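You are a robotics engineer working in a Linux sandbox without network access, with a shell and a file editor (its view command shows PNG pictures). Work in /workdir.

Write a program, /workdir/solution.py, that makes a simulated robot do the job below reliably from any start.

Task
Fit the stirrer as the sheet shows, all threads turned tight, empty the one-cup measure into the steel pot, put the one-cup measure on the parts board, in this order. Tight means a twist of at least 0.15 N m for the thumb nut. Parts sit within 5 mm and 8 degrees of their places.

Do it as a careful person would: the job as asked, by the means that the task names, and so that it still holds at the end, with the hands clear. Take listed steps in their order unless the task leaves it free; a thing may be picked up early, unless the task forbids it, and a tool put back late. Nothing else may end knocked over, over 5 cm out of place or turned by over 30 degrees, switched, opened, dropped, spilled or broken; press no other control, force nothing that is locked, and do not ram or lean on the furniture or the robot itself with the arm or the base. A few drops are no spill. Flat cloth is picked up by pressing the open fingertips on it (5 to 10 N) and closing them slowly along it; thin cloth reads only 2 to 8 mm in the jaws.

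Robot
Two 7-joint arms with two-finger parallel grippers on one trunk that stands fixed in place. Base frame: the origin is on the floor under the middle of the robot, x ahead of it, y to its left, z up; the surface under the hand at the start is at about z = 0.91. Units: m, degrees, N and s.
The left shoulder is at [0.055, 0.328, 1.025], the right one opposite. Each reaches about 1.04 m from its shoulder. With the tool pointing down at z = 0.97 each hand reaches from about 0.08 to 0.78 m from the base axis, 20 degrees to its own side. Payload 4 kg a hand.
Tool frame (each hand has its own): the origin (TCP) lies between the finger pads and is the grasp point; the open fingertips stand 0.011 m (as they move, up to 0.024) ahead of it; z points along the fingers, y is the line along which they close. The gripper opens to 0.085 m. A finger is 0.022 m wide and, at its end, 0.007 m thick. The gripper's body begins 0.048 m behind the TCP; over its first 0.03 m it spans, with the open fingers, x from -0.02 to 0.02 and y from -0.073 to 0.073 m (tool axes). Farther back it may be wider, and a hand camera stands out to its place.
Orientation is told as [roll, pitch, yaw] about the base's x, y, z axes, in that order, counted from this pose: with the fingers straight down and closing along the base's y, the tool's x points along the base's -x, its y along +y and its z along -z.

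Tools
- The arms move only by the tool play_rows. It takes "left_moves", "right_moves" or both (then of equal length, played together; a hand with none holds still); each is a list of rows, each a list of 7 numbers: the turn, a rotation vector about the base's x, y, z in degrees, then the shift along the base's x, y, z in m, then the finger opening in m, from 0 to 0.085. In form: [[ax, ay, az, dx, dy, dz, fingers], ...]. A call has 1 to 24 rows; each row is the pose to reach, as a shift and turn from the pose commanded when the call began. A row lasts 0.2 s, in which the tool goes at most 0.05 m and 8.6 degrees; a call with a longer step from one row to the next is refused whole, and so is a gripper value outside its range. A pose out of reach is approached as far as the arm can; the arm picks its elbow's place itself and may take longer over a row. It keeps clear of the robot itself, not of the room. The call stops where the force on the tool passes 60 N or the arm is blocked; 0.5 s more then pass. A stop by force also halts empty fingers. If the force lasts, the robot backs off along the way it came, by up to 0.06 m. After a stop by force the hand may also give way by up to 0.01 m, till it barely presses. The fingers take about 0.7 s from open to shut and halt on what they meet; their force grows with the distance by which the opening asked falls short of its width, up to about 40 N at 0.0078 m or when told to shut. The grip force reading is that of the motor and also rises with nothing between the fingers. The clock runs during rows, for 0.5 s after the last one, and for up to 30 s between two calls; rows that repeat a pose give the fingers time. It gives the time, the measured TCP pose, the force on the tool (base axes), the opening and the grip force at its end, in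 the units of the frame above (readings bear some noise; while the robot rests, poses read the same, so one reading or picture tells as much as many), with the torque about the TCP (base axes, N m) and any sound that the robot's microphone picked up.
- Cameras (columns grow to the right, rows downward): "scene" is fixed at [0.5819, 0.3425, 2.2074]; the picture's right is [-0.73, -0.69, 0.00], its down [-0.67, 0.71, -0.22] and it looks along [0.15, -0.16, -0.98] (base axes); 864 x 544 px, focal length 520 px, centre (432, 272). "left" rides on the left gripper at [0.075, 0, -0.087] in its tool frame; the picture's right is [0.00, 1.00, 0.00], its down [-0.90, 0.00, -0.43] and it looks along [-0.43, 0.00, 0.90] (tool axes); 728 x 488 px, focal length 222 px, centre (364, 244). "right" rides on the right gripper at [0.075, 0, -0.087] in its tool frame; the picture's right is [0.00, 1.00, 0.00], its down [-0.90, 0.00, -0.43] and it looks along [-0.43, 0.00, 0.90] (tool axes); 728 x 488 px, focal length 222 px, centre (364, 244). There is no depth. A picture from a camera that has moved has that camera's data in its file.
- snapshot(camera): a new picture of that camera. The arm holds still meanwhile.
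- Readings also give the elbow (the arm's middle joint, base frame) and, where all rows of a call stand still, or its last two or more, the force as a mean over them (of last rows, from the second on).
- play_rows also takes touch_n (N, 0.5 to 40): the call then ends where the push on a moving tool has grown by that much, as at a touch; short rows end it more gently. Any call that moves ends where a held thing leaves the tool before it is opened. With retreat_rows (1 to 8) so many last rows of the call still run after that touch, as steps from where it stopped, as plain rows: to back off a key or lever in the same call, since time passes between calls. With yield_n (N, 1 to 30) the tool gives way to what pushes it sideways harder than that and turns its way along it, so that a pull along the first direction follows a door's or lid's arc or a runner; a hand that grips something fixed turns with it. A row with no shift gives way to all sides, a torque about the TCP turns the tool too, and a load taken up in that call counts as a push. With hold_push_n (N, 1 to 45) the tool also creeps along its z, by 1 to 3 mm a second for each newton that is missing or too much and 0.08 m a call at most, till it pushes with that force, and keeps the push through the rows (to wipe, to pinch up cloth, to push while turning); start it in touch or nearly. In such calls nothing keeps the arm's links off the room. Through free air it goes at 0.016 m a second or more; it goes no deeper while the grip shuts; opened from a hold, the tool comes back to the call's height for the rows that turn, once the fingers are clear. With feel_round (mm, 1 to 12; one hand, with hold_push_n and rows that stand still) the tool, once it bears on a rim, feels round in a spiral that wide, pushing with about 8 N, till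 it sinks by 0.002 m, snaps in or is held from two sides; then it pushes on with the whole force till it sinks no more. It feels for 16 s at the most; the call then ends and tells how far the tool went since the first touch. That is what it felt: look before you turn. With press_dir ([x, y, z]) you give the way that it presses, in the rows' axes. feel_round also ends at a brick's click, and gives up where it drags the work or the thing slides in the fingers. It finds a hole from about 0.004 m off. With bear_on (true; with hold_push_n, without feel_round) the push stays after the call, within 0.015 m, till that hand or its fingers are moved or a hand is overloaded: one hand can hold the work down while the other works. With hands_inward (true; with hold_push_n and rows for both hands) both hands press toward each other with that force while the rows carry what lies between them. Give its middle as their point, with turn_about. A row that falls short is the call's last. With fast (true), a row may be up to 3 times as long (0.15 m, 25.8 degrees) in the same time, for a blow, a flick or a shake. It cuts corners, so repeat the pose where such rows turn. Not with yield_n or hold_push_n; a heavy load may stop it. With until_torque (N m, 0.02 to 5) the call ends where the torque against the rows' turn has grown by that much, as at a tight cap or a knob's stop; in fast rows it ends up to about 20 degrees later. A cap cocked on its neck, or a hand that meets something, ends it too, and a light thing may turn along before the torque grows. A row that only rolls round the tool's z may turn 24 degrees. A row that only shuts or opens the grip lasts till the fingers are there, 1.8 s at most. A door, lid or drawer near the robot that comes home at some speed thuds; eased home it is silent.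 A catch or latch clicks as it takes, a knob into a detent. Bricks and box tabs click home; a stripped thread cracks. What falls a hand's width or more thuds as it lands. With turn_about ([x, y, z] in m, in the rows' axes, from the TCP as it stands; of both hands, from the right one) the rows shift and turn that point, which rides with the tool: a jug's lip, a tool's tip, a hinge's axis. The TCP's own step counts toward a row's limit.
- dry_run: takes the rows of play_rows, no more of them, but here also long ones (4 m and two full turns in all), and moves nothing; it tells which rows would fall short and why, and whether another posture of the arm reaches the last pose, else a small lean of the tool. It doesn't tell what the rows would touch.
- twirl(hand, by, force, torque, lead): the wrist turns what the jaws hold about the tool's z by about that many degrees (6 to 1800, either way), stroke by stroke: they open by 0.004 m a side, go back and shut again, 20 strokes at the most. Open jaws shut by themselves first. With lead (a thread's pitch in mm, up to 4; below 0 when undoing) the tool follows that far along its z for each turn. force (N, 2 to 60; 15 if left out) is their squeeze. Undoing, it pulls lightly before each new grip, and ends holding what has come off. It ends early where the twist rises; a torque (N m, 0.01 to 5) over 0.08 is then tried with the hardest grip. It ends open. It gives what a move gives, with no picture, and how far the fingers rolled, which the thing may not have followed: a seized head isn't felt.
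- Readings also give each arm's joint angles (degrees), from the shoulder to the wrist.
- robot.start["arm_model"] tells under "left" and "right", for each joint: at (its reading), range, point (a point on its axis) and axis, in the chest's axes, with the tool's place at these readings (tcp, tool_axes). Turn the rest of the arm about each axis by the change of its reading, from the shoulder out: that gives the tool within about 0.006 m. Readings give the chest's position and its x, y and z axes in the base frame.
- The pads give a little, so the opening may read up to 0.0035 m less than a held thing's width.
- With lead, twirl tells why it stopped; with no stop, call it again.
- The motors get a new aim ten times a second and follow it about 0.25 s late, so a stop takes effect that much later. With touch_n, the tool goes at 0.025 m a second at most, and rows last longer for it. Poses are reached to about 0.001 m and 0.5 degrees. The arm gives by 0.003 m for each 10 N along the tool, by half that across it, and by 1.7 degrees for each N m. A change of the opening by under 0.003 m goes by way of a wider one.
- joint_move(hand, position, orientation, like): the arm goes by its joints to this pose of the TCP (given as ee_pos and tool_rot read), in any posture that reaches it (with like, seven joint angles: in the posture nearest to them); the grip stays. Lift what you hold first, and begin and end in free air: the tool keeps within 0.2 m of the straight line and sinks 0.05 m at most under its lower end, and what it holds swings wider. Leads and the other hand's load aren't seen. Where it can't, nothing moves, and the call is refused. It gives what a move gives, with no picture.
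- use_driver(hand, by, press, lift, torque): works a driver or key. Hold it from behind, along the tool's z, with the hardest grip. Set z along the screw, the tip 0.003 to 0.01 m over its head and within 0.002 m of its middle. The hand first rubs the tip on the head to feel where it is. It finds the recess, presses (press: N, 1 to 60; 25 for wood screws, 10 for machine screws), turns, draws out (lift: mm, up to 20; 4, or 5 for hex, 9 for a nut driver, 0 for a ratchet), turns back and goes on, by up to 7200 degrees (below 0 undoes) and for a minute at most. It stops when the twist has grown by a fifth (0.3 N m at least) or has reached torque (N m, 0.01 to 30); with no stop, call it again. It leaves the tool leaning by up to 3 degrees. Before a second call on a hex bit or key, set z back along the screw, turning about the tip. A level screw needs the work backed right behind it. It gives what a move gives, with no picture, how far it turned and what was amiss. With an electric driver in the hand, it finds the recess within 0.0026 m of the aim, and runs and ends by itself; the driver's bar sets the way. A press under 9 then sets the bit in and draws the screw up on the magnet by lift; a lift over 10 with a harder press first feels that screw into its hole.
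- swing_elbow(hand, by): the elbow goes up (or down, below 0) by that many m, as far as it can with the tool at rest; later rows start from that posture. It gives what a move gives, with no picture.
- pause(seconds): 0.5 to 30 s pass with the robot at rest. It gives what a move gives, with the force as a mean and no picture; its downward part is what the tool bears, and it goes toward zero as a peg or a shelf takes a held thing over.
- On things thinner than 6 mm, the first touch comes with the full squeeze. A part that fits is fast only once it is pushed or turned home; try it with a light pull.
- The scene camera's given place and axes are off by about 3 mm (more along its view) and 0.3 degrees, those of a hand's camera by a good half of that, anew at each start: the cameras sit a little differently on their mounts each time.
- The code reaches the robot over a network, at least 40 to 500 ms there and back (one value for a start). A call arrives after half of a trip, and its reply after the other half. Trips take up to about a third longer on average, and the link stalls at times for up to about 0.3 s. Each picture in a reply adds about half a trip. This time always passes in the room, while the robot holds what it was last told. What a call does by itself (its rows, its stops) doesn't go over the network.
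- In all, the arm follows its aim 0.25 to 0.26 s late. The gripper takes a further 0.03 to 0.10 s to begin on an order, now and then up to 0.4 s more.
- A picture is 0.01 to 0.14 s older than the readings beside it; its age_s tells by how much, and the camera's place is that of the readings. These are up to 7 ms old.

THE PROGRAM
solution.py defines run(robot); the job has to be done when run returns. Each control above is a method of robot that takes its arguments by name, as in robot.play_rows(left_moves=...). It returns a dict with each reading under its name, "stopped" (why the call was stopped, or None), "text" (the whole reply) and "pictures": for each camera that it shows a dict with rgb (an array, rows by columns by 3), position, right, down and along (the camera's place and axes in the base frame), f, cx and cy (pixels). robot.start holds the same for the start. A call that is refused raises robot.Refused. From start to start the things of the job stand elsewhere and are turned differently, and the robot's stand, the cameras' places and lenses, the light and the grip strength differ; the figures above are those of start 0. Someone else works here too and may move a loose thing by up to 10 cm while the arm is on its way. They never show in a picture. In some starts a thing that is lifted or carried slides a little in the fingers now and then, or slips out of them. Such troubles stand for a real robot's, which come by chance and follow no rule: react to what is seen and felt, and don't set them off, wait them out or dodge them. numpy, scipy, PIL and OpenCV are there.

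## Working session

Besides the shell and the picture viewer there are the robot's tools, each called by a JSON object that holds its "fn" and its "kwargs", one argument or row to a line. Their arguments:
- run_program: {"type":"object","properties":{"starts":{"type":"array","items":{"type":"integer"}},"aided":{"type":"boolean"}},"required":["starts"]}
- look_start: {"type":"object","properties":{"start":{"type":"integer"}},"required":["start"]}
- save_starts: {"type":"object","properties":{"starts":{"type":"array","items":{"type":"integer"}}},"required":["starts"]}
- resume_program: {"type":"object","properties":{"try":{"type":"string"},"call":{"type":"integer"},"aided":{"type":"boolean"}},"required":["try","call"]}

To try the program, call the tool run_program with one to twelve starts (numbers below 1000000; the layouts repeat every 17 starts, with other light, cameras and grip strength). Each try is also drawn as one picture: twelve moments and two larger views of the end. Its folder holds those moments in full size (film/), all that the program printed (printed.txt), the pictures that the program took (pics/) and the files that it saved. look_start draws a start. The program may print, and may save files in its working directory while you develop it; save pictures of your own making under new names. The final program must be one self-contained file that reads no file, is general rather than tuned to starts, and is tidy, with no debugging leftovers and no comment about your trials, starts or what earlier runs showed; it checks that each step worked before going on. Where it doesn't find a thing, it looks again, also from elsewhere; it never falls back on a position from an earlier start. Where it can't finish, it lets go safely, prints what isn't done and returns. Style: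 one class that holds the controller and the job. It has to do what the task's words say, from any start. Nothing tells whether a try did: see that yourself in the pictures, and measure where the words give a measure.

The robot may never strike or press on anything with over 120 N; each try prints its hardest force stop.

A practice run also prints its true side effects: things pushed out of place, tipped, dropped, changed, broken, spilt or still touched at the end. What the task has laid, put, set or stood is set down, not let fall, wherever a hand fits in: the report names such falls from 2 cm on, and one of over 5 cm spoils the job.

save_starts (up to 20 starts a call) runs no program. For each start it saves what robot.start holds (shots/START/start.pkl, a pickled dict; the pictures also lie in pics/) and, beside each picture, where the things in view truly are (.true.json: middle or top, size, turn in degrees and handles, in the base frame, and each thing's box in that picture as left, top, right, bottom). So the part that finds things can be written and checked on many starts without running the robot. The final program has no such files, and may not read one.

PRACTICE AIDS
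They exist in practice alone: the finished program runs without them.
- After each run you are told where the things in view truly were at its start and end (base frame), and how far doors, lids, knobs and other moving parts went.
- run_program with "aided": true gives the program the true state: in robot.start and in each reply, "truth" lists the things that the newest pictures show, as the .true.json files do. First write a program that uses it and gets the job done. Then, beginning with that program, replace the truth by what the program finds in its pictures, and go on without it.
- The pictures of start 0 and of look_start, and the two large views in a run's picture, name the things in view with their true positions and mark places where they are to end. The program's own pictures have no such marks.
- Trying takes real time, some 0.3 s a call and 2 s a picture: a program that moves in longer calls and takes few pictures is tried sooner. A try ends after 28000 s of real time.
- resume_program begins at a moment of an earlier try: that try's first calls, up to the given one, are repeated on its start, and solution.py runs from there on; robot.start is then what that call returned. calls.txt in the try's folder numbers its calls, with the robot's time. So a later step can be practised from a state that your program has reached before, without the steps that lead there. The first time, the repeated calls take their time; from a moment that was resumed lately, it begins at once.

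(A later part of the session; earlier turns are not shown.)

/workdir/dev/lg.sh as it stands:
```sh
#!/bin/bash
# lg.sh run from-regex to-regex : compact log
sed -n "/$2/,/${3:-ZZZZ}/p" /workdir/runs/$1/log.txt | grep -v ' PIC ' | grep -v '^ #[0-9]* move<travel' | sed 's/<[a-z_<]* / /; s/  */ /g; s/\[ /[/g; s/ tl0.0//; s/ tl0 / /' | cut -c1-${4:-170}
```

{"fn": "run_program", "kwargs": {
  "starts": [119,122,123,127,131,133],
  "aided": true
}}

```text
start 119: the program ran to its end; ended at 631 s after 294 calls; force stops 0; side effects: none; picture: runs/036_start119/film.png
truly, at the start (base frame, m): stirring paddle middle [0.516, -0.01, 0.992], turned -48.0 degrees; stirrer bridge middle [0.576, -0.21, 0.934], turned -93.0 degrees; crank arm middle [0.458, -0.146, 0.94], turned -85.0 degrees; milk thermometer middle [0.474, -0.3, 0.98], turned -93.0 degrees; thumb nut middle [0.471, -0.228, 0.926], turned -93.0 degrees; one-cup measure middle [0.479, 0.244, 0.936], turned 26.0 degrees; steel pot middle [0.811, 0.066, 1.0], turned -64.0 degrees; parts board top [0.51, -0.135, 0.918], turned -93.0 degrees; parts board middle [0.51, -0.135, 0.939], turned -93.0 degrees; kitchen scale tare button middle [0.674, 0.38, 0.929], slid to -0.0 (shut 0.0, open 0.002); cooker oven dial middle [0.39, 0.63, 0.833], turned to 0.0 degrees (shut 0.0, open 260.0); glass measuring jug middle [0.757, -0.323, 0.968], turned -78.0 degrees; top left drawer unit drawer middle [0.622, 0.222, 0.779], slid to 0.0 (shut 0.0, open 0.475)
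truly, at the end (base frame, m): stirrer bridge middle [0.773, 0.15, 1.046], turned 25.0 degrees; crank arm middle [0.782, 0.129, 1.085], turned -66.0 degrees; milk thermometer middle [0.846, 0.183, 1.014], turned -53.0 degrees; thumb nut middle [0.772, 0.15, 1.079], turned -16.0 degrees; one-cup measure middle [0.497, -0.048, 0.944], turned 114.0 degrees; steel pot middle [0.812, 0.065, 1.0], turned -64.0 degrees; parts board top [0.51, -0.135, 0.918], turned -93.0 degrees; parts board middle [0.51, -0.135, 0.939], turned -93.0 degrees; black pot trivet middle [0.77, 0.15, 0.919], turned -90.0 degrees; orange bottle cap middle [0.793, -0.727, 1.085], turned 178.0 degrees; short whisk middle [0.87, -0.072, 0.937], turned 2.0 degrees; glass milk bottle middle [0.849, -0.198, 1.036], turned -90.0 degrees; milk bottle cap middle [0.849, -0.198, 1.158], turned -90.0 degrees; small milk bottle middle [0.793, -0.727, 1.0], turned 178.0 degrees; glass measuring jug middle [0.757, -0.323, 0.968], turned -78.0 degrees; orange bottle cap middle [0.84, -0.666, 1.085], turned -128.0 degrees
truly, parts that move: kitchen scale tare button slides from 0 (shut) to 2 (open) mm: -0 at the start, -0 to -0 on the way, -0 at the end; cooker oven dial turns from 0 (shut) to 260 (open) degrees: 0 at the start, 0 to 0 on the way, 0 at the end; top left drawer unit drawer slides from 0 (shut) to 475 (open) mm: 0 at the start, 0 to 0 on the way, 0 at the end; dial turns from 0 (shut) to 355 (open) degrees: 0 at the start, 0 to 0 on the way, 0 at the end
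Trouble: test drop.
Done.

start 122: the program ran to its end; ended at 691 s after 308 calls; force stops 0; side effects: none; picture: runs/036_start122/film.png
truly, at the start (base frame, m): stirring paddle middle [0.512, -0.023, 0.992], turned -43.0 degrees; stirrer bridge middle [0.588, -0.218, 0.934], turned -88.0 degrees; crank arm middle [0.465, -0.163, 0.94], turned -80.0 degrees; milk thermometer middle [0.492, -0.315, 0.98], turned -88.0 degrees; thumb nut middle [0.484, -0.244, 0.926], turned -88.0 degrees; one-cup measure middle [0.497, 0.212, 0.936], turned 174.0 degrees; steel pot middle [0.811, 0.066, 1.0], turned -64.0 degrees; parts board top [0.516, -0.148, 0.918], turned -88.0 degrees; parts board middle [0.516, -0.148, 0.939], turned -88.0 degrees; kitchen scale tare button middle [0.674, 0.38, 0.929], slid to -0.0 (shut 0.0, open 0.002); cooker oven dial middle [0.39, 0.63, 0.833], turned to 0.0 degrees (shut 0.0, open 260.0); glass measuring jug middle [0.757, -0.323, 0.968], turned -78.0 degrees; top left drawer unit drawer middle [0.622, 0.222, 0.779], slid to 0.0 (shut 0.0, open 0.475)
truly, at the end (base frame, m): stirrer bridge middle [0.769, 0.149, 1.046], turned 25.0 degrees; crank arm middle [0.779, 0.128, 1.085], turned -65.0 degrees; milk thermometer middle [0.841, 0.182, 1.014], turned -43.0 degrees; thumb nut middle [0.769, 0.15, 1.079], turned -9.0 degrees; one-cup measure middle [0.499, -0.067, 0.944], turned 117.0 degrees; steel pot middle [0.811, 0.065, 1.0], turned -64.0 degrees; parts board top [0.516, -0.148, 0.918], turned -88.0 degrees; parts board middle [0.516, -0.148, 0.939], turned -88.0 degrees; black pot trivet middle [0.77, 0.15, 0.919], turned -90.0 degrees; orange bottle cap middle [0.793, -0.727, 1.085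], turned 178.0 degrees; short whisk middle [0.87, -0.072, 0.937], turned 2.0 degrees; glass milk bottle middle [0.849, -0.198, 1.036], turned -90.0 degrees; milk bottle cap middle [0.849, -0.198, 1.158], turned -90.0 degrees; glass measuring jug middle [0.757, -0.323, 0.968], turned -78.0 degrees; small milk bottle middle [0.793, -0.727, 1.0], turned 178.0 degrees; orange bottle cap middle [0.84, -0.666, 1.085], turned -128.0 degrees
truly, parts that move: kitchen scale tare button slides from 0 (shut) to 2 (open) mm: -0 at the start, -0 to -0 on the way, -0 at the end; cooker oven dial turns from 0 (shut) to 260 (open) degrees: 0 at the start, 0 to 0 on the way, 0 at the end; top left drawer unit drawer slides from 0 (shut) to 475 (open) mm: 0 at the start, 0 to 0 on the way, 0 at the end; dial turns from 0 (shut) to 355 (open) degrees: 0 at the start, 0 to 0 on the way, 0 at the end
Trouble: test drop.
Done.

start 123: the program ran to its end; ended at 645 s after 292 calls; force stops 0; side effects: none; picture: runs/036_start123/film.png
truly, at the start (base frame, m): stirring paddle middle [0.412, 0.014, 0.992], turned -42.0 degrees; stirrer bridge middle [0.494, -0.179, 0.934], turned -87.0 degrees; crank arm middle [0.369, -0.128, 0.94], turned -79.0 degrees; milk thermometer middle [0.401, -0.279, 0.98], turned -87.0 degrees; thumb nut middle [0.391, -0.208, 0.926], turned -87.0 degrees; one-cup measure middle [0.396, 0.307, 0.936], turned 159.0 degrees; steel pot middle [0.711, 0.116, 1.0], turned -64.0 degrees; parts board top [0.42, -0.111, 0.918], turned -87.0 degrees; kitchen scale tare button middle [0.574, 0.43, 0.929], slid to -0.0 (shut 0.0, open 0.002); parts board middle [0.42, -0.111, 0.939], turned -87.0 degrees; glass measuring jug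 middle [0.657, -0.273, 0.968], turned -78.0 degrees; short wooden spoon middle [0.66, 0.362, 0.918], turned 0.0 degrees; kitchen scale middle [0.66, 0.485, 0.919], turned -90.0 degrees; black pot trivet middle [0.67, 0.2, 0.919], turned -90.0 degrees; top left drawer unit drawer middle [0.522, 0.272, 0.779], slid to 0.0 (shut 0.0, open 0.475); milk bottle cap middle [0.749, -0.148, 1.158], turned -90.0 degrees
truly, at the end (base frame, m): stirrer bridge middle [0.673, 0.199, 1.046], turned 26.0 degrees; crank arm middle [0.682, 0.178, 1.085], turned -66.0 degrees; milk thermometer middle [0.745, 0.234, 1.014], turned -43.0 degrees; thumb nut middle [0.672, 0.199, 1.079], turned -8.0 degrees; one-cup measure middle [0.397, -0.026, 0.944], turned 118.0 degrees; steel pot middle [0.711, 0.115, 1.0], turned -64.0 degrees; parts board top [0.42, -0.111, 0.918], turned -87.0 degrees; parts board middle [0.42, -0.111, 0.939], turned -87.0 degrees; orange bottle cap middle [0.693, -0.677, 1.085], turned 178.0 degrees; orange bottle cap middle [0.74, -0.616, 1.085], turned -128.0 degrees; small milk bottle middle [0.693, -0.677, 1.0], turned 178.0 degrees; small milk bottle middle [0.74, -0.616, 1.0], turned -128.0 degrees; lid middle [0.653, -0.935, 1.141], turned -152.0 degrees; black pot trivet middle [0.67, 0.2, 0.919], turned -90.0 degrees; short whisk middle [0.77, -0.022, 0.937], turned 2.0 degrees; glass milk bottle middle [0.749, -0.148, 1.036], turned -90.0 degrees
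truly, parts that move: kitchen scale tare button slides from 0 (shut) to 2 (open) mm: -0 at the start, -0 to -0 on the way, -0 at the end; top left drawer unit drawer slides from 0 (shut) to 475 (open) mm: 0 at the start, 0 to 0 on the way, 0 at the end; dial turns from 0 (shut) to 355 (open) degrees: 0 at the start, 0 to 0 on the way, 0 at the end; cooker oven dial turns from 0 (shut) to 260 (open) degrees: 0 at the start, 0 to 0 on the way, 0 at the end
Trouble: the bridge left the fingers.
Done.

start 127: the program ran to its end; ended at 654 s after 313 calls; force stops 0; side effects: none; picture: runs/036_start127/film.png
truly, at the start (base frame, m): stirring paddle middle [0.452, -0.109, 0.992], turned -44.0 degrees; stirrer bridge middle [0.525, -0.305, 0.934], turned -89.0 degrees; crank arm middle [0.403, -0.248, 0.94], turned -81.0 degrees; milk thermometer middle [0.428, -0.401, 0.98], turned -89.0 degrees; thumb nut middle [0.421, -0.329, 0.926], turned -89.0 degrees; one-cup measure middle [0.469, 0.145, 0.936], turned 15.0 degrees; steel pot middle [0.761, 0.016, 1.0], turned -64.0 degrees; parts board top [0.454, -0.234, 0.918], turned -89.0 degrees; parts board middle [0.454, -0.234, 0.939], turned -89.0 degrees; kitchen scale tare button middle [0.624, 0.33, 0.929], slid to -0.0 (shut 0.0, open 0.002); glass measuring jug middle [0.707, -0.373, 0.968], turned -78.0 degrees; cooker oven dial middle [0.34, 0.58, 0.833], turned to 0.0 degrees (shut 0.0, open 260.0); kitchen scale middle [0.71, 0.385, 0.919], turned -90.0 degrees; short wooden spoon middle [0.71, 0.262, 0.918], turned 0.0 degrees; top left drawer unit drawer middle [0.572, 0.172, 0.779], slid to 0.0 (shut 0.0, open 0.475); milk bottle cap middle [0.799, -0.248, 1.158], turned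 -90.0 degrees
truly, at the end (base frame, m): stirrer bridge middle [0.722, 0.097, 1.046], turned 27.0 degrees; crank arm middle [0.731, 0.077, 1.085], turned -65.0 degrees; milk thermometer middle [0.794, 0.134, 1.014], turned -54.0 degrees; thumb nut middle [0.721, 0.098, 1.079], turned -11.0 degrees; one-cup measure middle [0.437, -0.151, 0.944], turned 117.0 degrees; steel pot middle [0.761, 0.015, 1.0], turned -64.0 degrees; parts board top [0.454, -0.234, 0.918], turned -89.0 degrees; parts board middle [0.454, -0.234, 0.939], turned -89.0 degrees; orange bottle cap middle [0.743, -0.777, 1.085], turned 178.0 degrees; orange bottle cap middle [0.79, -0.716, 1.085], turned -128.0 degrees; glass milk bottle middle [0.799, -0.248, 1.036], turned -90.0 degrees; small milk bottle middle [0.743, -0.777, 1.0], turned 178.0 degrees; black pot trivet middle [0.72, 0.1, 0.919], turned -90.0 degrees; milk bottle cap middle [0.799, -0.248, 1.158], turned -90.0 degrees; glass measuring jug middle [0.707, -0.373, 0.968], turned -78.0 degrees; short whisk middle [0.82, -0.122, 0.937], turned 2.0 degrees
truly, parts that move: kitchen scale tare button slides from 0 (shut) to 2 (open) mm: -0 at the start, -0 to -0 on the way, -0 at the end; cooker oven dial turns from 0 (shut) to 260 (open) degrees: 0 at the start, 0 to 0 on the way, 0 at the end; top left drawer unit drawer slides from 0 (shut) to 475 (open) mm: 0 at the start, 0 to 0 on the way, 0 at the end; dial turns from 0 (shut) to 355 (open) degrees: 0 at the start, 0 to 0 on the way, 0 at the end
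Trouble: test drop.
Done.

start 131: the program ran to its end; ended at 526 s after 272 calls; force stops 0; side effects: none; picture: runs/036_start131/film.png
truly, at the start (base frame, m): stirring paddle middle [0.461, -0.002, 0.992], turned -43.0 degrees; stirrer bridge middle [0.536, -0.197, 0.934], turned -88.0 degrees; crank arm middle [0.413, -0.142, 0.94], turned -80.0 degrees; milk thermometer middle [0.441, -0.294, 0.98], turned -88.0 degrees; thumb nut middle [0.432, -0.223, 0.926], turned -88.0 degrees; one-cup measure middle [0.441, 0.224, 0.936], turned -10.0 degrees; steel pot middle [0.761, 0.116, 1.0], turned -64.0 degrees; parts board top [0.465, -0.127, 0.918], turned -88.0 degrees; parts board middle [0.465, -0.127, 0.939], turned -88.0 degrees; kitchen scale tare button middle [0.624, 0.43, 0.929], slid to -0.0 (shut 0.0, open 0.002); glass measuring jug middle [0.707, -0.273, 0.968], turned -78.0 degrees; top left drawer unit drawer middle [0.572, 0.272, 0.779], slid to 0.0 (shut 0.0, open 0.475); short wooden spoon middle [0.71, 0.362, 0.918], turned 0.0 degrees; kitchen scale middle [0.71, 0.485, 0.919], turned -90.0 degrees; black pot trivet middle [0.72, 0.2, 0.919], turned -90.0 degrees
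truly, at the end (base frame, m): stirrer bridge middle [0.72, 0.199, 1.046], turned 27.0 degrees; crank arm middle [0.73, 0.178, 1.085], turned -66.0 degrees; milk thermometer middle [0.792, 0.236, 1.014], turned -41.0 degrees; thumb nut middle [0.721, 0.2, 1.079], turned -4.0 degrees; one-cup measure middle [0.441, 0.224, 0.936], turned -10.0 degrees; steel pot middle [0.761, 0.115, 1.0], turned -64.0 degrees; parts board top [0.465, -0.127, 0.918], turned -88.0 degrees; open sugar bag middle [0.905, 0.07, 0.979], turned -82.0 degrees; dial middle [0.895, 0.4, 0.958], turned to 0.0 degrees (shut 0.0, open 355.0); short wooden spoon middle [0.71, 0.362, 0.918], turned 0.0 degrees; kitchen timer middle [0.895, 0.4, 0.927], turned -90.0 degrees; black dye cap middle [1.052, 0.251, 0.979], turned -80.0 degrees; pink dye cap middle [1.06, 0.204, 0.979], turned -80.0 degrees; orange bottle cap middle [0.743, -0.677, 1.085], turned 178.0 degrees; purple dye cap middle [1.052, 0.157, 0.979], turned -80.0 degrees; black food color bottle middle [1.052, 0.251, 0.946], turned -80.0 degrees
truly, parts that move: kitchen scale tare button slides from 0 (shut) to 2 (open) mm: -0 at the start, -0 to -0 on the way, -0 at the end; top left drawer unit drawer slides from 0 (shut) to 475 (open) mm: 0 at the start, 0 to 0 on the way, 0 at the end; dial turns from 0 (shut) to 355 (open) degrees: 0 at the start, 0 to 0 on the way, 0 at the end
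Trouble: the bridge is not to be seen.
Trouble: the bridge is not to be seen.
Trouble: the bridge is not to be seen.
Trouble: the bridge is not to be seen.
Not done: put the thermometer in; empty the measure into the pot; put the measure on the parts board.

start 133: the program ran to its end; ended at 584 s after 250 calls; force stops 0; side effects: none; picture: runs/036_start133/film.png
truly, at the start (base frame, m): stirring paddle middle [0.511, -0.099, 0.992], turned -46.0 degrees; stirrer bridge middle [0.576, -0.298, 0.934], turned -91.0 degrees; crank arm middle [0.455, -0.236, 0.94], turned -83.0 degrees; milk thermometer middle [0.475, -0.39, 0.98], turned -91.0 degrees; thumb nut middle [0.47, -0.318, 0.926], turned -91.0 degrees; one-cup measure middle [0.53, 0.211, 0.936], turned -120.0 degrees; steel pot middle [0.811, 0.016, 1.0], turned -64.0 degrees; parts board top [0.508, -0.224, 0.918], turned -91.0 degrees; parts board middle [0.508, -0.224, 0.939], turned -91.0 degrees; kitchen scale tare button middle [0.674, 0.33, 0.929], slid to -0.0 (shut 0.0, open 0.002); cooker oven dial middle [0.39, 0.58, 0.833], turned to 0.0 degrees (shut 0.0, open 260.0); glass measuring jug middle [0.757, -0.373, 0.968], turned -78.0 degrees; kitchen scale middle [0.76, 0.385, 0.919], turned -90.0 degrees
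truly, at the end (base frame, m): stirring paddle middle [0.772, 0.101, 1.007], turned -63.0 degrees; stirrer bridge middle [0.771, 0.101, 1.046], turned 27.0 degrees; crank arm middle [0.461, -0.242, 0.94], turned -105.0 degrees; milk thermometer middle [0.475, -0.39, 0.98], turned -91.0 degrees; thumb nut middle [0.47, -0.318, 0.926], turned -91.0 degrees; one-cup measure middle [0.53, 0.211, 0.936], turned -120.0 degrees; steel pot middle [0.811, 0.016, 1.0], turned -64.0 degrees; parts board top [0.508, -0.224, 0.918], turned -91.0 degrees; parts board middle [0.508, -0.224, 0.939], turned -91.0 degrees; glass measuring jug middle [0.757, -0.373, 0.968], turned -78.0 degrees; glass milk bottle middle [0.849, -0.248, 1.036], turned -90.0 degrees; orange bottle cap middle [0.793, -0.777, 1.085], turned 178.0 degrees; milk bottle cap middle [0.849, -0.248, 1.158], turned -90.0 degrees; short whisk middle [0.87, -0.122, 0.937], turned 2.0 degrees; orange bottle cap middle [0.84, -0.716, 1.085], turned -128.0 degrees; small milk bottle middle [0.793, -0.777, 1.0], turned 178.0 degrees
truly, parts that move: kitchen scale tare button slides from 0 (shut) to 2 (open) mm: -0 at the start, -0 to -0 on the way, -0 at the end; cooker oven dial turns from 0 (shut) to 260 (open) degrees: 0 at the start, 0 to 0 on the way, 0 at the end; top left drawer unit drawer slides from 0 (shut) to 475 (open) mm: 0 at the start, 0 to 0 on the way, 0 at the end; dial turns from 0 (shut) to 355 (open) degrees: 0 at the start, 0 to 0 on the way, 0 at the end
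Trouble: test drop.
Trouble: the crank does not go into its place.
Trouble: the crank does not go into its place.
Trouble: the crank does not go into its place.
Not done: put the crank on; start the thumb nut; tighten the nut; centre the stirrer; put the thermometer in; empty the measure into the pot; put the measure on the parts board.
```

```bash
cd /workdir/dev; grep SPY ../runs/036_start119/log.txt | cut -c1-140; grep -h SPY ../runs/036_start12[237]/log.txt | grep -B6 -A1 seated | cut -c1-140; echo; ./lg.sh 036_start133 '== fit_crank' 'ZZ' 170 | grep -v 'settle\|fingers' | head -70
```

```text
   SPY before run down nut-paddle -8 crank-paddle 0 paddle -63
   SPY stroke z1.1025 crank tl15 z1.050 nut z1.093 nut-paddle -8 crank-paddle 0 paddle -63
   SPY stroke z1.1014 crank tl15 z1.050 nut z1.092 nut-paddle -79 crank-paddle 0 paddle -63
   SPY stroke z1.1015 crank tl15 z1.050 nut z1.092 nut-paddle -149 crank-paddle 0 paddle -63
   SPY stroke z1.1014 crank tl15 z1.050 nut z1.092 nut-paddle 144 crank-paddle 0 paddle -63
   SPY stroke z1.1013 crank tl15 z1.050 nut z1.092 nut-paddle 75 crank-paddle 0 paddle -63
   SPY stroke z1.1024 crank tl15 z1.050 nut z1.092 nut-paddle 4 crank-paddle 0 paddle -63
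   SPY stroke z1.1014 crank tl15 z1.050 nut z1.091 nut-paddle -63 crank-paddle 0 paddle -63
   SPY stroke z1.1015 crank tl15 z1.050 nut z1.091 nut-paddle -133 crank-paddle 0 paddle -63
   SPY stroke z1.1019 crank tl15 z1.050 nut z1.091 nut-paddle 160 crank-paddle 0 paddle -63
   SPY stroke z1.1015 crank tl14 z1.050 nut z1.091 nut-paddle 89 crank-paddle -1 paddle -63
   SPY stroke z1.1019 crank tl13 z1.051 nut z1.091 nut-paddle 23 crank-paddle 0 paddle -64
   SPY stroke z1.1013 crank tl13 z1.052 nut z1.090 nut-paddle -48 crank-paddle 0 paddle -64
   SPY stroke z1.1016 crank tl12 z1.052 nut z1.090 nut-paddle -117 crank-paddle -1 paddle -64
   SPY stroke z1.1016 crank tl11 z1.053 nut z1.090 nut-paddle 173 crank-paddle -1 paddle -64
   SPY stroke z1.1014 crank tl11 z1.053 nut z1.090 nut-paddle 106 crank-paddle -2 paddle -64
   SPY stroke z1.1011 crank tl10 z1.054 nut z1.090 nut-paddle 34 crank-paddle -2 paddle -64
   SPY stroke z1.1022 crank tl9 z1.054 nut z1.089 nut-paddle -36 crank-paddle -3 paddle -64
   SPY stroke z1.1017 crank tl9 z1.055 nut z1.089 nut-paddle -105 crank-paddle -4 paddle -64
   SPY stroke z1.1021 crank tl8 z1.056 nut z1.089 nut-paddle -176 crank-paddle -4 paddle -64
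   SPY stroke z1.1009 crank tl7 z1.056 nut z1.089 nut-paddle 119 crank-paddle -5 paddle -64
   SPY stroke z1.1013 crank tl7 z1.057 nut z1.089 nut-paddle 49 crank-paddle -6 paddle -64
   SPY stroke z1.1020 crank tl6 z1.057 nut z1.088 nut-paddle -19 crank-paddle -6 paddle -64
   SPY stroke z1.1017 crank tl5 z1.058 nut z1.088 nut-paddle -90 crank-paddle -6 paddle -64
   SPY stroke z1.1015 crank tl5 z1.059 nut z1.088 nut-paddle -159 crank-paddle -7 paddle -64
   SPY stroke z1.1017 crank tl4 z1.059 nut z1.088 nut-paddle 131 crank-paddle -7 paddle -65
   SPY stroke z1.1019 crank tl3 z1.060 nut z1.088 nut-paddle 61 crank-paddle -8 paddle -64
   SPY stroke z1.1016 crank tl3 z1.060 nut z1.088 nut-paddle -7 crank-paddle -8 paddle -65
   SPY stroke z1.1013 crank tl2 z1.061 nut z1.087 nut-paddle -76 crank-paddle -9 paddle -65
   SPY stroke z1.1015 crank tl1 z1.062 nut z1.087 nut-paddle -144 crank-paddle -10 paddle -65
   SPY stroke z1.1016 crank tl1 z1.062 nut z1.087 nut-paddle 144 crank-paddle -10 paddle -65
   SPY stroke z1.1018 crank tl0 z1.063 nut z1.087 nut-paddle 76 crank-paddle -11 paddle -65
   SPY seated nut-paddle 56 crank-paddle -10 paddle -62
   SPY tight nut-paddle 40 crank-paddle -11 paddle -63
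   SPY stroke z1.1022 crank tl3 z1.060 nut z1.088 nut-paddle 66 crank-paddle -8 paddle -61
   SPY stroke z1.1017 crank tl3 z1.060 nut z1.088 nut-paddle -3 crank-paddle -9 paddle -61
   SPY stroke z1.1014 crank tl2 z1.061 nut z1.087 nut-paddle -72 crank-paddle -9 paddle -61
   SPY stroke z1.1012 crank tl1 z1.062 nut z1.087 nut-paddle -144 crank-paddle -10 paddle -61
   SPY stroke z1.1018 crank tl1 z1.062 nut z1.087 nut-paddle 148 crank-paddle -10 paddle -61
   SPY stroke z1.1018 crank tl0 z1.063 nut z1.087 nut-paddle 78 crank-paddle -10 paddle -61
   SPY seated nut-paddle 56 crank-paddle -11 paddle -59
   SPY tight nut-paddle 46 crank-paddle -10 paddle -61
--
   SPY stroke z1.1019 crank tl3 z1.060 nut z1.088 nut-paddle 71 crank-paddle -8 paddle -67
   SPY stroke z1.1011 crank tl3 z1.060 nut z1.088 nut-paddle 2 crank-paddle -9 paddle -67
   SPY stroke z1.1021 crank tl2 z1.061 nut z1.087 nut-paddle -64 crank-paddle -10 paddle -67
   SPY stroke z1.1013 crank tl1 z1.061 nut z1.087 nut-paddle -134 crank-paddle -10 paddle -68
   SPY stroke z1.1013 crank tl1 z1.062 nut z1.087 nut-paddle 157 crank-paddle -11 paddle -67
   SPY stroke z1.1018 crank tl0 z1.063 nut z1.087 nut-paddle 89 crank-paddle -11 paddle -67
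   SPY seated nut-paddle 60 crank-paddle -10 paddle -64
   SPY tight nut-paddle 48 crank-paddle -10 paddle -65
--
   SPY stroke z1.1018 crank tl3 z1.060 nut z1.088 nut-paddle 68 crank-paddle -7 paddle -68
   SPY stroke z1.1016 crank tl3 z1.060 nut z1.088 nut-paddle -1 crank-paddle -9 paddle -68
   SPY stroke z1.1011 crank tl2 z1.061 nut z1.087 nut-paddle -70 crank-paddle -9 paddle -68
   SPY stroke z1.1013 crank tl1 z1.062 nut z1.087 nut-paddle -136 crank-paddle -10 paddle -69
   SPY stroke z1.1027 crank tl1 z1.062 nut z1.087 nut-paddle 155 crank-paddle -10 paddle -68
   SPY stroke z1.1014 crank tl0 z1.063 nut z1.087 nut-paddle 86 crank-paddle -10 paddle -68
   SPY seated nut-paddle 56 crank-paddle -10 paddle -68
   SPY tight nut-paddle 44 crank-paddle -10 paddle -68

== fit_crank from call 51
 #52 move t131 [0.7697 0.102 1.1033] az-17.3 tl40.3 F [-0.7, -0.3, -0.1] T 0.02 w 0.085
 > shaft [0.7703 0.1006 1.062 ] y0.0 sc0.73 sh0.85 TRUE [0.771 0.1 ] y-63 z0.933-1.081
 > hex [0.7703 0.1006 1.062 ] y-62.7 sc0.00 sh0.00 TRUE [0.771 0.1 ] y-63 z0.933-1.081
 > crank [0.4583 -0.2587 0.926 ] y-84.2 sc0.85 sh0.98 TRUE [0.4578 -0.2585] y-83 z0.918-0.962
 > crank [0.4578 -0.2584 0.926 ] y-83.7 sc0.90 sh0.81 TRUE [0.4578 -0.2585] y-83 z0.918-0.962
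 #58 move t141 [0.4513 -0.2591 1.06 ] az6.4 tl57.9 F [0.5, 0.0, 0.2] T -0.01 w 0.0451
 #59 lower t146 [0.4507 -0.2583 0.9585] az6.4 tl57.9 F [-0.5, 0.2, 0.6] T -0.03 w 0.0451
 > crank [0.4574 -0.2586 0.926 ] y-82.1 sc0.60 sh0.60 TRUE [0.4578 -0.2585] y-83 z0.918-0.962
 #61 move t147 [0.451 -0.2599 0.9607] az6.4 tl57.9 F [-0.1, -0.2, 0.1] T -0.01 w 0.0451
 #63 rise t151 [0.4517 -0.2601 0.991 ] az6.4 tl57.9 F [0.3, -0.8, -1.3] T 0.0 w 0.0235
 #64 move t154 [0.4523 -0.2604 0.9965] az-40.0 tl40.2 F [-0.7, 0.1, -0.9] T 0.03 w 0.0235
 #65 move t156 [0.451 -0.2595 0.9976] az-40.2 tl5.6 F [-1.2, 0.1, 0.2] T 0.02 w 0.0235 left hand out of reach, approached as far as the arm can: row 7 (row 7: joint 4 at 
!! fit_crank RuntimeError('test drop')
 truth:
 #68 rise t160 [0.4501 -0.2589 1.0044] az-40.2 tl5.8 F [0.3, 0.1, -0.4] T 0.0 w 0.0599 left hand out of reach, approached as far as the arm can: row 2 (row 2: joint 4 at 
== fit_crank from call 68
 #69 move t164 [0.7701 0.1028 1.1011] az-17.5 tl39.8 F [-0.5, -0.2, 0.6] T 0.0 w 0.0855
 > shaft [0.7704 0.1004 1.062 ] y0.0 sc0.75 sh0.75 TRUE [0.771 0.1 ] y-63 z0.933-1.081
 > hex [0.7704 0.1004 1.062 ] y-62.5 sc0.00 sh0.00 TRUE [0.771 0.1 ] y-63 z0.933-1.081
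 > crank [0.4547 -0.2628 0.926 ] y-105.9 sc0.83 sh0.97 TRUE [0.4541 -0.2629] y-105 z0.918-0.962
 > crank [0.4539 -0.2632 0.926 ] y-105.8 sc0.90 sh0.86 TRUE [0.4541 -0.2629] y-105 z0.918-0.962
 #75 move t174 [0.4481 -0.262 1.0607] az-15.7 tl58.0 F [0.4, 0.1, -0.3] T -0.03 w 0.0453
 #76 lower t179 [0.4477 -0.2622 0.9601] az-15.7 tl58.0 F [0.4, 0.3, -0.8] T 0.01 w 0.0453
 > crank [0.454 -0.2632 0.926 ] y-108.1 sc0.59 sh0.64 TRUE [0.4541 -0.2629] y-105 z0.918-0.962
 #78 move t180 [0.448 -0.2612 0.9604] az-15.7 tl58.0 F [-0.2, 0.2, 0.8] T 0.01 w 0.0453
 #80 rise t184 [0.4479 -0.2618 0.9899] az-15.7 tl58.0 F [0.6, -0.4, -0.2] T 0.01 w 0.0236
 > held crank [0.79 0.0592 1.1217] y-59.8 tl1.9 sc0.00 sh0.75 TRUE [0.7914 0.0603] y-60 z1.108-1.152
 > pot [0.7693 0.1006 1.046 ] y0.0 sc0.00 sh0.80 TRUE [0.7696 0.1009] y-64 z0.928-1.072
 #84 move t194 [0.7876 0.0576 1.1218] az27.1 tl56.5 F [0.1, -0.1, -0.3] T -0.01 w 0.0236
 #85 lower t199 [0.7881 0.0581 1.1047] az27.1 tl56.5 F [-0.3, -0.7, 1.5] T -0.01 w 0.0236 stopped in row 21 TOUCH
 #86 rise t200 [0.7886 0.0575 1.1224] az27.1 tl56.5 F [-0.9, -1.0, 0.2] T 0.02 w 0.0236
 #87 move t201 [0.7883 0.0587 1.1226] az27.1 tl56.4 F [0.2, 0.6, -0.1] T 0.01 w 0.0236
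 #89 lower t208 [0.7883 0.0586 1.105 ] az27.1 tl56.4 F [0.5, 1.0, -0.2] T 0.01 w 0.0236 stopped in row 21 TOUCH
 #90 rise t209 [0.7881 0.0575 1.1226] az27.1 tl56.4 F [0.1, -0.3, -0.3] T 0.02 w 0.0236
 #91 move t211 [0.7878 0.0599 1.1224] az26.5 tl56.4 F [0.2, 0.4, -0.6] T 0.0 w 0.0236
 #93 lower t217 [0.7881 0.0593 1.1049] az26.6 tl56.4 F [0.2, -0.5, 1.0] T 0.0 w 0.0236 stopped in row 22 TOUCH
 #94 rise t219 [0.7884 0.0584 1.1227] az26.5 tl56.4 F [-0.8, -0.4, -0.6] T 0.01 w 0.0236
 #95 move t220 [0.7864 0.0578 1.1224] az27.0 tl56.4 F [0.4, 1.1, -0.2] T -0.02 w 0.0236
 #99 lower t230 [0.7869 0.0585 1.1049] az27.1 tl56.4 F [-0.2, 0.3, 0.1] T -0.02 w 0.0236 stopped in row 21 TOUCH
 #100 rise t232 [0.787 0.0591 1.1225] az27.1 tl56.4 F [0.1, 0.5, 0.3] T 0.02 w 0.0236
 #101 move t233 [0.7875 0.0566 1.1227] az27.0 tl56.4 F [-0.3, -0.3, -0.1] T -0.04 w 0.0236
 #104 lower t241 [0.7885 0.0569 1.1049] az27.1 tl56.4 F [0.1, -0.2, -0.1] T 0.04 w 0.0236 stopped in row 21 TOUCH
 #105 rise t242 [0.7883 0.0567 1.1219] az27.0 tl56.3 F [-0.7, -0.8, -1.0] T -0.02 w 0.0236
 #106 move t244 [0.7894 0.0581 1.1235] az27.1 tl56.3 F [-0.3, -1.0, -0.4] T 0.0 w 0.0236
 #107 lower t249 [0.7892 0.058 1.1048] az27.0 tl56.3 F [0.9, -0.5, 0.5] T -0.02 w 0.0236 stopped in row 22 TOUCH
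 #108 rise t250 [0.7892 0.0579 1.1219] az27.0 tl56.3 F [1.1, -0.2, -0.4] T 0.01 w 0.0236
 #109 move t251 [0.7891 0.06 1.1238] az27.1 tl56.3 F [-0.1, 1.0, 0.2] T 0.04 w 0.0236
 #111 lower t258 [0.7887 0.0584 1.1048] az26.9 tl56.6 F [0.2, -0.6, 0.4] T -0.02 w 0.0236 stopped in row 21 TOUCH
 #112 rise t260 [0.7891 0.0578 1.1217] az26.8 tl56.6 F [0.6, -0.1, -1.6] T 0.01 w 0.0236
 #113 move t261 [0.7878 0.0599 1.1228] az26.8 tl56.6 F [0.4, -0.1, -0.6] T 0.01 w 0.0236
 #114 lower t266 [0.7868 0.0609 1.1048] az26.8 tl56.6 F [0.0, 0.0, 1.3] T -0.04 w 0.0236 stopped in row 22 TOUCH
 #115 rise t267 [0.7869 0.0609 1.1208] az26.7 tl56.6 F [-0.5, 0.1, -0.8] T 0.01 w 0.0236
 #116 move t268 [0.7867 0.0589 1.1226] az27.2 tl56.3 F [-0.5, 0.5, -0.1] T -0.02 w 0.0236
 #117 lower t274 [0.7873 0.0596 1.1048] az27.0 tl56.3 F [-0.4, 0.9, 1.3] T -0.03 w 0.0236 stopped in row 22 TOUCH
 #118 rise t275 [0.7865 0.059 1.1218] az27.1 tl56.2 F [0.5, 0.0, -0.7] T 0.0 w 0.0236
 #119 move t276 [0.7865 0.0589 1.1224] az27.1 tl56.3 F [-0.1, -0.7, 0.0] T -0.03 w 0.0236
 #124 lower t288 [0.7864 0.0584 1.105 ] az27.0 tl56.3 F [0.3, 0.4, 1.0] T -0.02 w 0.0236 stopped in row 21 TOUCH
 #125 rise t290 [0.7869 0.0583 1.1219] az27.0 tl56.6 F [0.1, 0.1, -0.8] T -0.02 w 0.0236
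 #126 move t291 [0.7871 0.0574 1.1227] az27.1 tl56.6 F [-0.6, -0.5, -0.5] T 0.0 w 0.0236
 #130 lower t301 [0.7862 0.0573 1.1048] az26.9 tl56.2 F [-0.1, -0.7, -0.1] T -0.03 w 0.0236 stopped in row 21 TOUCH
 #131 rise t303 [0.7871 0.0575 1.1228] az27.0 tl56.2 F [-0.4, -0.8, -0.8] T 0.01 w 0.0236
 #132 move t304 [0.7872 0.0563 1.1224] az27.0 tl56.6 F [0.3, 0.9, -0.4] T -0.03 w 0.0236
 #134 lower t310 [0.7871 0.0556 1.1046] az27.0 tl56.7 F [0.9, 0.2, 1.2] T 0.0 w 0.0236 stopped in row 21 TOUCH
 #135 rise t312 [0.787 0.0559 1.1226] az27.0 tl56.6 F [0.6, 0.3, -0.3] T -0.03 w 0.0236
 #136 move t313 [0.7889 0.0575 1.1223] az27.0 tl56.6 F [-0.2, 0.3, -0.4] T 0.0 w 0.0236
 #138 lower t320 [0.7888 0.0572 1.1049] az27.0 tl56.6 F [0.3, -0.2, 0.0] T 0.01 w 0.0236 stopped in row 22 TOUCH
 #139 rise t321 [0.7885 0.0575 1.1227] az27.0 tl56.6 F [0.2, -0.8, -1.0] T -0.04 w 0.0236
!! fit_crank RuntimeError('the crank does not go into its place')
 truth:
```

```bash
cd /workdir/dev; ./lg.sh 036_start131 '== fit_thermometer' 'ZZ' 170 | tail -32;  grep -h '> bridge \[0.[678]\|> thermometer \[0.[78]\|> board' ../runs/036_*/log.txt | cut -c1-150
```

```text
 > stem [0.5477 -0.0562 1.0725] y-69.7 tl133.7 sc26.96 sh3.50 TRUE [0.549 -0.056] y-102 tl2 z1.071-1.197
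 #248 move r t487 [0.4208 -0.6402 1.1777] az-14.6 tl45.1 F [0.8, -0.1, -1.3] T 0.04 w 0.0855
 #250 move t494 [0.7869 0.2363 1.2057] az-12.1 tl47.5 F [0.1, 0.2, -1.3] T 0.0 w 0.0375
 #251 move t495 [0.7863 0.2367 1.1895] az-12.1 tl47.5 F [0.9, -0.3, -0.8] T 0.0 w 0.0375
 #252 lower t499 [0.786 0.2368 1.1718] az-12.1 tl47.5 F [0.1, 0.1, -0.5] T 0.02 w 0.0375
 #253 lower t503 [0.7856 0.2354 1.0896] az-12.1 tl47.5 F [0.4, 0.0, 0.2] T -0.01 w 0.0375
 #254 lower t506 [0.7863 0.2365 1.0814] az-12.1 tl47.5 F [0.0, 0.3, 0.6] T -0.02 w 0.0375 stopped in row 11 TOUCH
 #255 fingers t507 [0.7863 0.2366 1.0813] az-12.1 tl47.5 F [1.2, -0.4, 0.3] T -0.02 w 0.0603
 #256 rise t509 [0.7853 0.2355 1.1414] az-12.1 tl47.5 F [-0.1, 0.4, 0.4] T 0.01 w 0.0603
 > bridge [0.721 0.1993 1.056 ] y26.5 sc0.44 sh0.88 TRUE [0.72 0.199] y27 z1.036-1.056
!! fit_thermometer RuntimeError('the bridge is not to be seen')
 truth:
 #259 fingers t512 [0.7931 0.2364 1.1414] az-7.3 tl40.0 F [-0.3, -0.9, 0.4] T 0.01 w 0.0849
 #260 rise t513 [0.7933 0.2366 1.1812] az-7.3 tl40.0 F [-0.5, 1.1, -0.5] T -0.01 w 0.0849
== fit_thermometer from call 260
 > bridge [0.7213 0.1994 1.056 ] y26.6 sc0.42 sh0.92 TRUE [0.72 0.199] y27 z1.036-1.056
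!! fit_thermometer RuntimeError('the bridge is not to be seen')
 truth:
 #263 fingers t516 [0.7918 0.2363 1.1406] az-7.3 tl40.0 F [-0.1, -0.4, -0.5] T 0.0 w 0.0849
 #264 rise t517 [0.7915 0.2359 1.18 ] az-7.3 tl40.0 F [-0.7, 0.1, -0.7] T -0.04 w 0.0849
== fit_thermometer from call 264
 > bridge [0.7214 0.1991 1.056 ] y26.5 sc0.44 sh0.92 TRUE [0.72 0.199] y27 z1.036-1.056
!! fit_thermometer RuntimeError('the bridge is not to be seen')
 truth:
 #267 fingers t520 [0.7921 0.2361 1.1412] az-6.8 tl40.0 F [-0.5, -0.6, 0.4] T -0.02 w 0.0849
 #268 rise t522 [0.7926 0.2353 1.1814] az-6.8 tl40.0 F [0.9, 0.1, 0.2] T -0.02 w 0.0849
== fit_thermometer from call 268
 > bridge [0.7214 0.1994 1.056 ] y26.6 sc0.44 sh0.84 TRUE [0.72 0.199] y27 z1.036-1.056
!! fit_thermometer RuntimeError('the bridge is not to be seen')
 truth:
 #271 fingers t524 [0.7936 0.2365 1.1407] az-7.4 tl40.0 F [0.5, 0.2, 0.3] T -0.04 w 0.0849
 #272 rise t526 [0.7918 0.2363 1.1806] az-7.4 tl40.0 F [-1.2, 0.2, -0.8] T -0.02 w 0.0849
   > board [ 0.5102 -0.1355  0.918 ] y87.4 tl0.0 sc0.89 sh0.89 TRUE [ 0.51  -0.135] y-93 tl0 z0.910-0.968
   > bridge [0.7732 0.149  1.056 ] y25.7 tl0.0 sc0.66 sh0.96 TRUE [0.773 0.149] y26 tl0 z1.036-1.056
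   > thermometer [0.8435 0.18   1.076 ] y0.0 tl0.0 sc0.14 sh0.21 TRUE [ 0.474 -0.3  ] y-93 tl2 z0.917-1.043
   > bridge [0.7735 0.1496 1.056 ] y25.4 tl0.0 sc0.46 sh0.78 TRUE [0.773 0.15 ] y25 tl0 z1.036-1.056
   > thermometer [0.8465 0.1831 1.076 ] y0.0 tl0.0 sc0.92 sh0.81 TRUE [0.846 0.183] y-53 tl0 z0.952-1.076
   > board [ 0.5149 -0.0169  0.918 ] y87.7 tl0.0 sc0.42 sh0.68 TRUE [ 0.51  -0.135] y-93 tl0 z0.910-0.968
   > board [ 0.5167 -0.1499  0.918 ] y91.7 tl0.0 sc0.90 sh0.90 TRUE [ 0.516 -0.148] y-88 tl0 z0.910-0.968
   > bridge [0.7706 0.1484 1.056 ] y25.8 tl0.0 sc0.67 sh0.96 TRUE [0.77  0.149] y26 tl0 z1.036-1.056
   > thermometer [0.8383 0.1845 1.076 ] y0.0 tl0.0 sc0.20 sh0.19 TRUE [ 0.492 -0.315] y-88 tl2 z0.917-1.043
   > bridge [0.7694 0.1483 1.056 ] y24.7 tl0.0 sc0.48 sh0.89 TRUE [0.769 0.149] y25 tl0 z1.036-1.056
   > thermometer [0.8409 0.1815 1.076 ] y0.0 tl0.0 sc0.91 sh0.81 TRUE [0.841 0.182] y-43 tl0 z0.952-1.076
   > board [ 0.4126 -0.094   0.918 ] y157.1 tl0.0 sc0.33 sh0.68 TRUE [ 0.516 -0.148] y-88 tl0 z0.910-0.968
   > board [ 0.42   -0.1119  0.918 ] y93.6 tl0.0 sc0.85 sh0.95 TRUE [ 0.42  -0.111] y-87 tl0 z0.910-0.968
   > bridge [0.6724 0.1982 1.056 ] y26.3 tl0.0 sc0.64 sh0.92 TRUE [0.672 0.198] y26 tl0 z1.036-1.056
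   > thermometer [0.7477 0.2336 1.076 ] y0.0 tl0.0 sc0.13 sh0.21 TRUE [ 0.401 -0.279] y-87 tl2 z0.917-1.043
   > bridge [0.6731 0.1987 1.056 ] y25.9 tl0.0 sc0.48 sh0.92 TRUE [0.673 0.199] y26 tl0 z1.036-1.056
   > thermometer [0.7447 0.2335 1.0715] y0.0 tl0.0 sc0.89 sh0.94 TRUE [0.745 0.234] y-43 tl0 z0.952-1.076
   > board [ 0.4196 -0.1125  0.918 ] y93.7 tl0.0 sc0.48 sh0.72 TRUE [ 0.42  -0.111] y-87 tl0 z0.910-0.968
   > board [ 0.4547 -0.2353  0.918 ] y91.0 tl0.0 sc0.88 sh0.94 TRUE [ 0.454 -0.234] y-89 tl0 z0.910-0.968
   > bridge [0.7215 0.0967 1.056 ] y27.4 tl0.0 sc0.64 sh0.89 TRUE [0.721 0.097] y27 tl0 z1.036-1.056
   > thermometer [0.788  0.1336 1.076 ] y0.0 tl0.0 sc0.15 sh0.19 TRUE [ 0.428 -0.401] y-89 tl2 z0.917-1.043
   > bridge [0.7217 0.0969 1.056 ] y27.5 tl0.0 sc0.47 sh0.79 TRUE [0.722 0.097] y27 tl0 z1.036-1.056
   > thermometer [0.7929 0.1333 1.076 ] y0.0 tl0.0 sc0.88 sh0.92 TRUE [0.794 0.134] y-54 tl0 z0.952-1.076
   > board [ 0.343  -0.1836  0.918 ] y155.7 tl0.0 sc0.38 sh0.68 TRUE [ 0.454 -0.234] y-89 tl0 z0.910-0.968
   > board [ 0.4657 -0.1273  0.918 ] y91.6 tl0.0 sc0.84 sh0.97 TRUE [ 0.465 -0.127] y-88 tl0 z0.910-0.968
   > bridge [0.7224 0.1997 1.056 ] y26.3 tl0.0 sc0.65 sh0.96 TRUE [0.722 0.199] y26 tl0 z1.036-1.056
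   > thermometer [0.7981 0.2348 1.076 ] y0.0 tl0.0 sc0.18 sh0.19 TRUE [ 0.441 -0.294] y-88 tl2 z0.917-1.043
   > bridge [0.721  0.1993 1.056 ] y26.5 tl0.0 sc0.44 sh0.88 TRUE [0.72  0.199] y27 tl0 z1.036-1.056
   > bridge [0.7213 0.1994 1.056 ] y26.6 tl0.0 sc0.42 sh0.92 TRUE [0.72  0.199] y27 tl0 z1.036-1.056
   > bridge [0.7214 0.1991 1.056 ] y26.5 tl0.0 sc0.44 sh0.92 TRUE [0.72  0.199] y27 tl0 z1.036-1.056
   > bridge [0.7214 0.1994 1.056 ] y26.6 tl0.0 sc0.44 sh0.84 TRUE [0.72  0.199] y27 tl0 z1.036-1.056
   > board [ 0.5081 -0.2243  0.918 ] y88.5 tl0.0 sc0.89 sh0.94 TRUE [ 0.508 -0.224] y-91 tl0 z0.910-0.968
```

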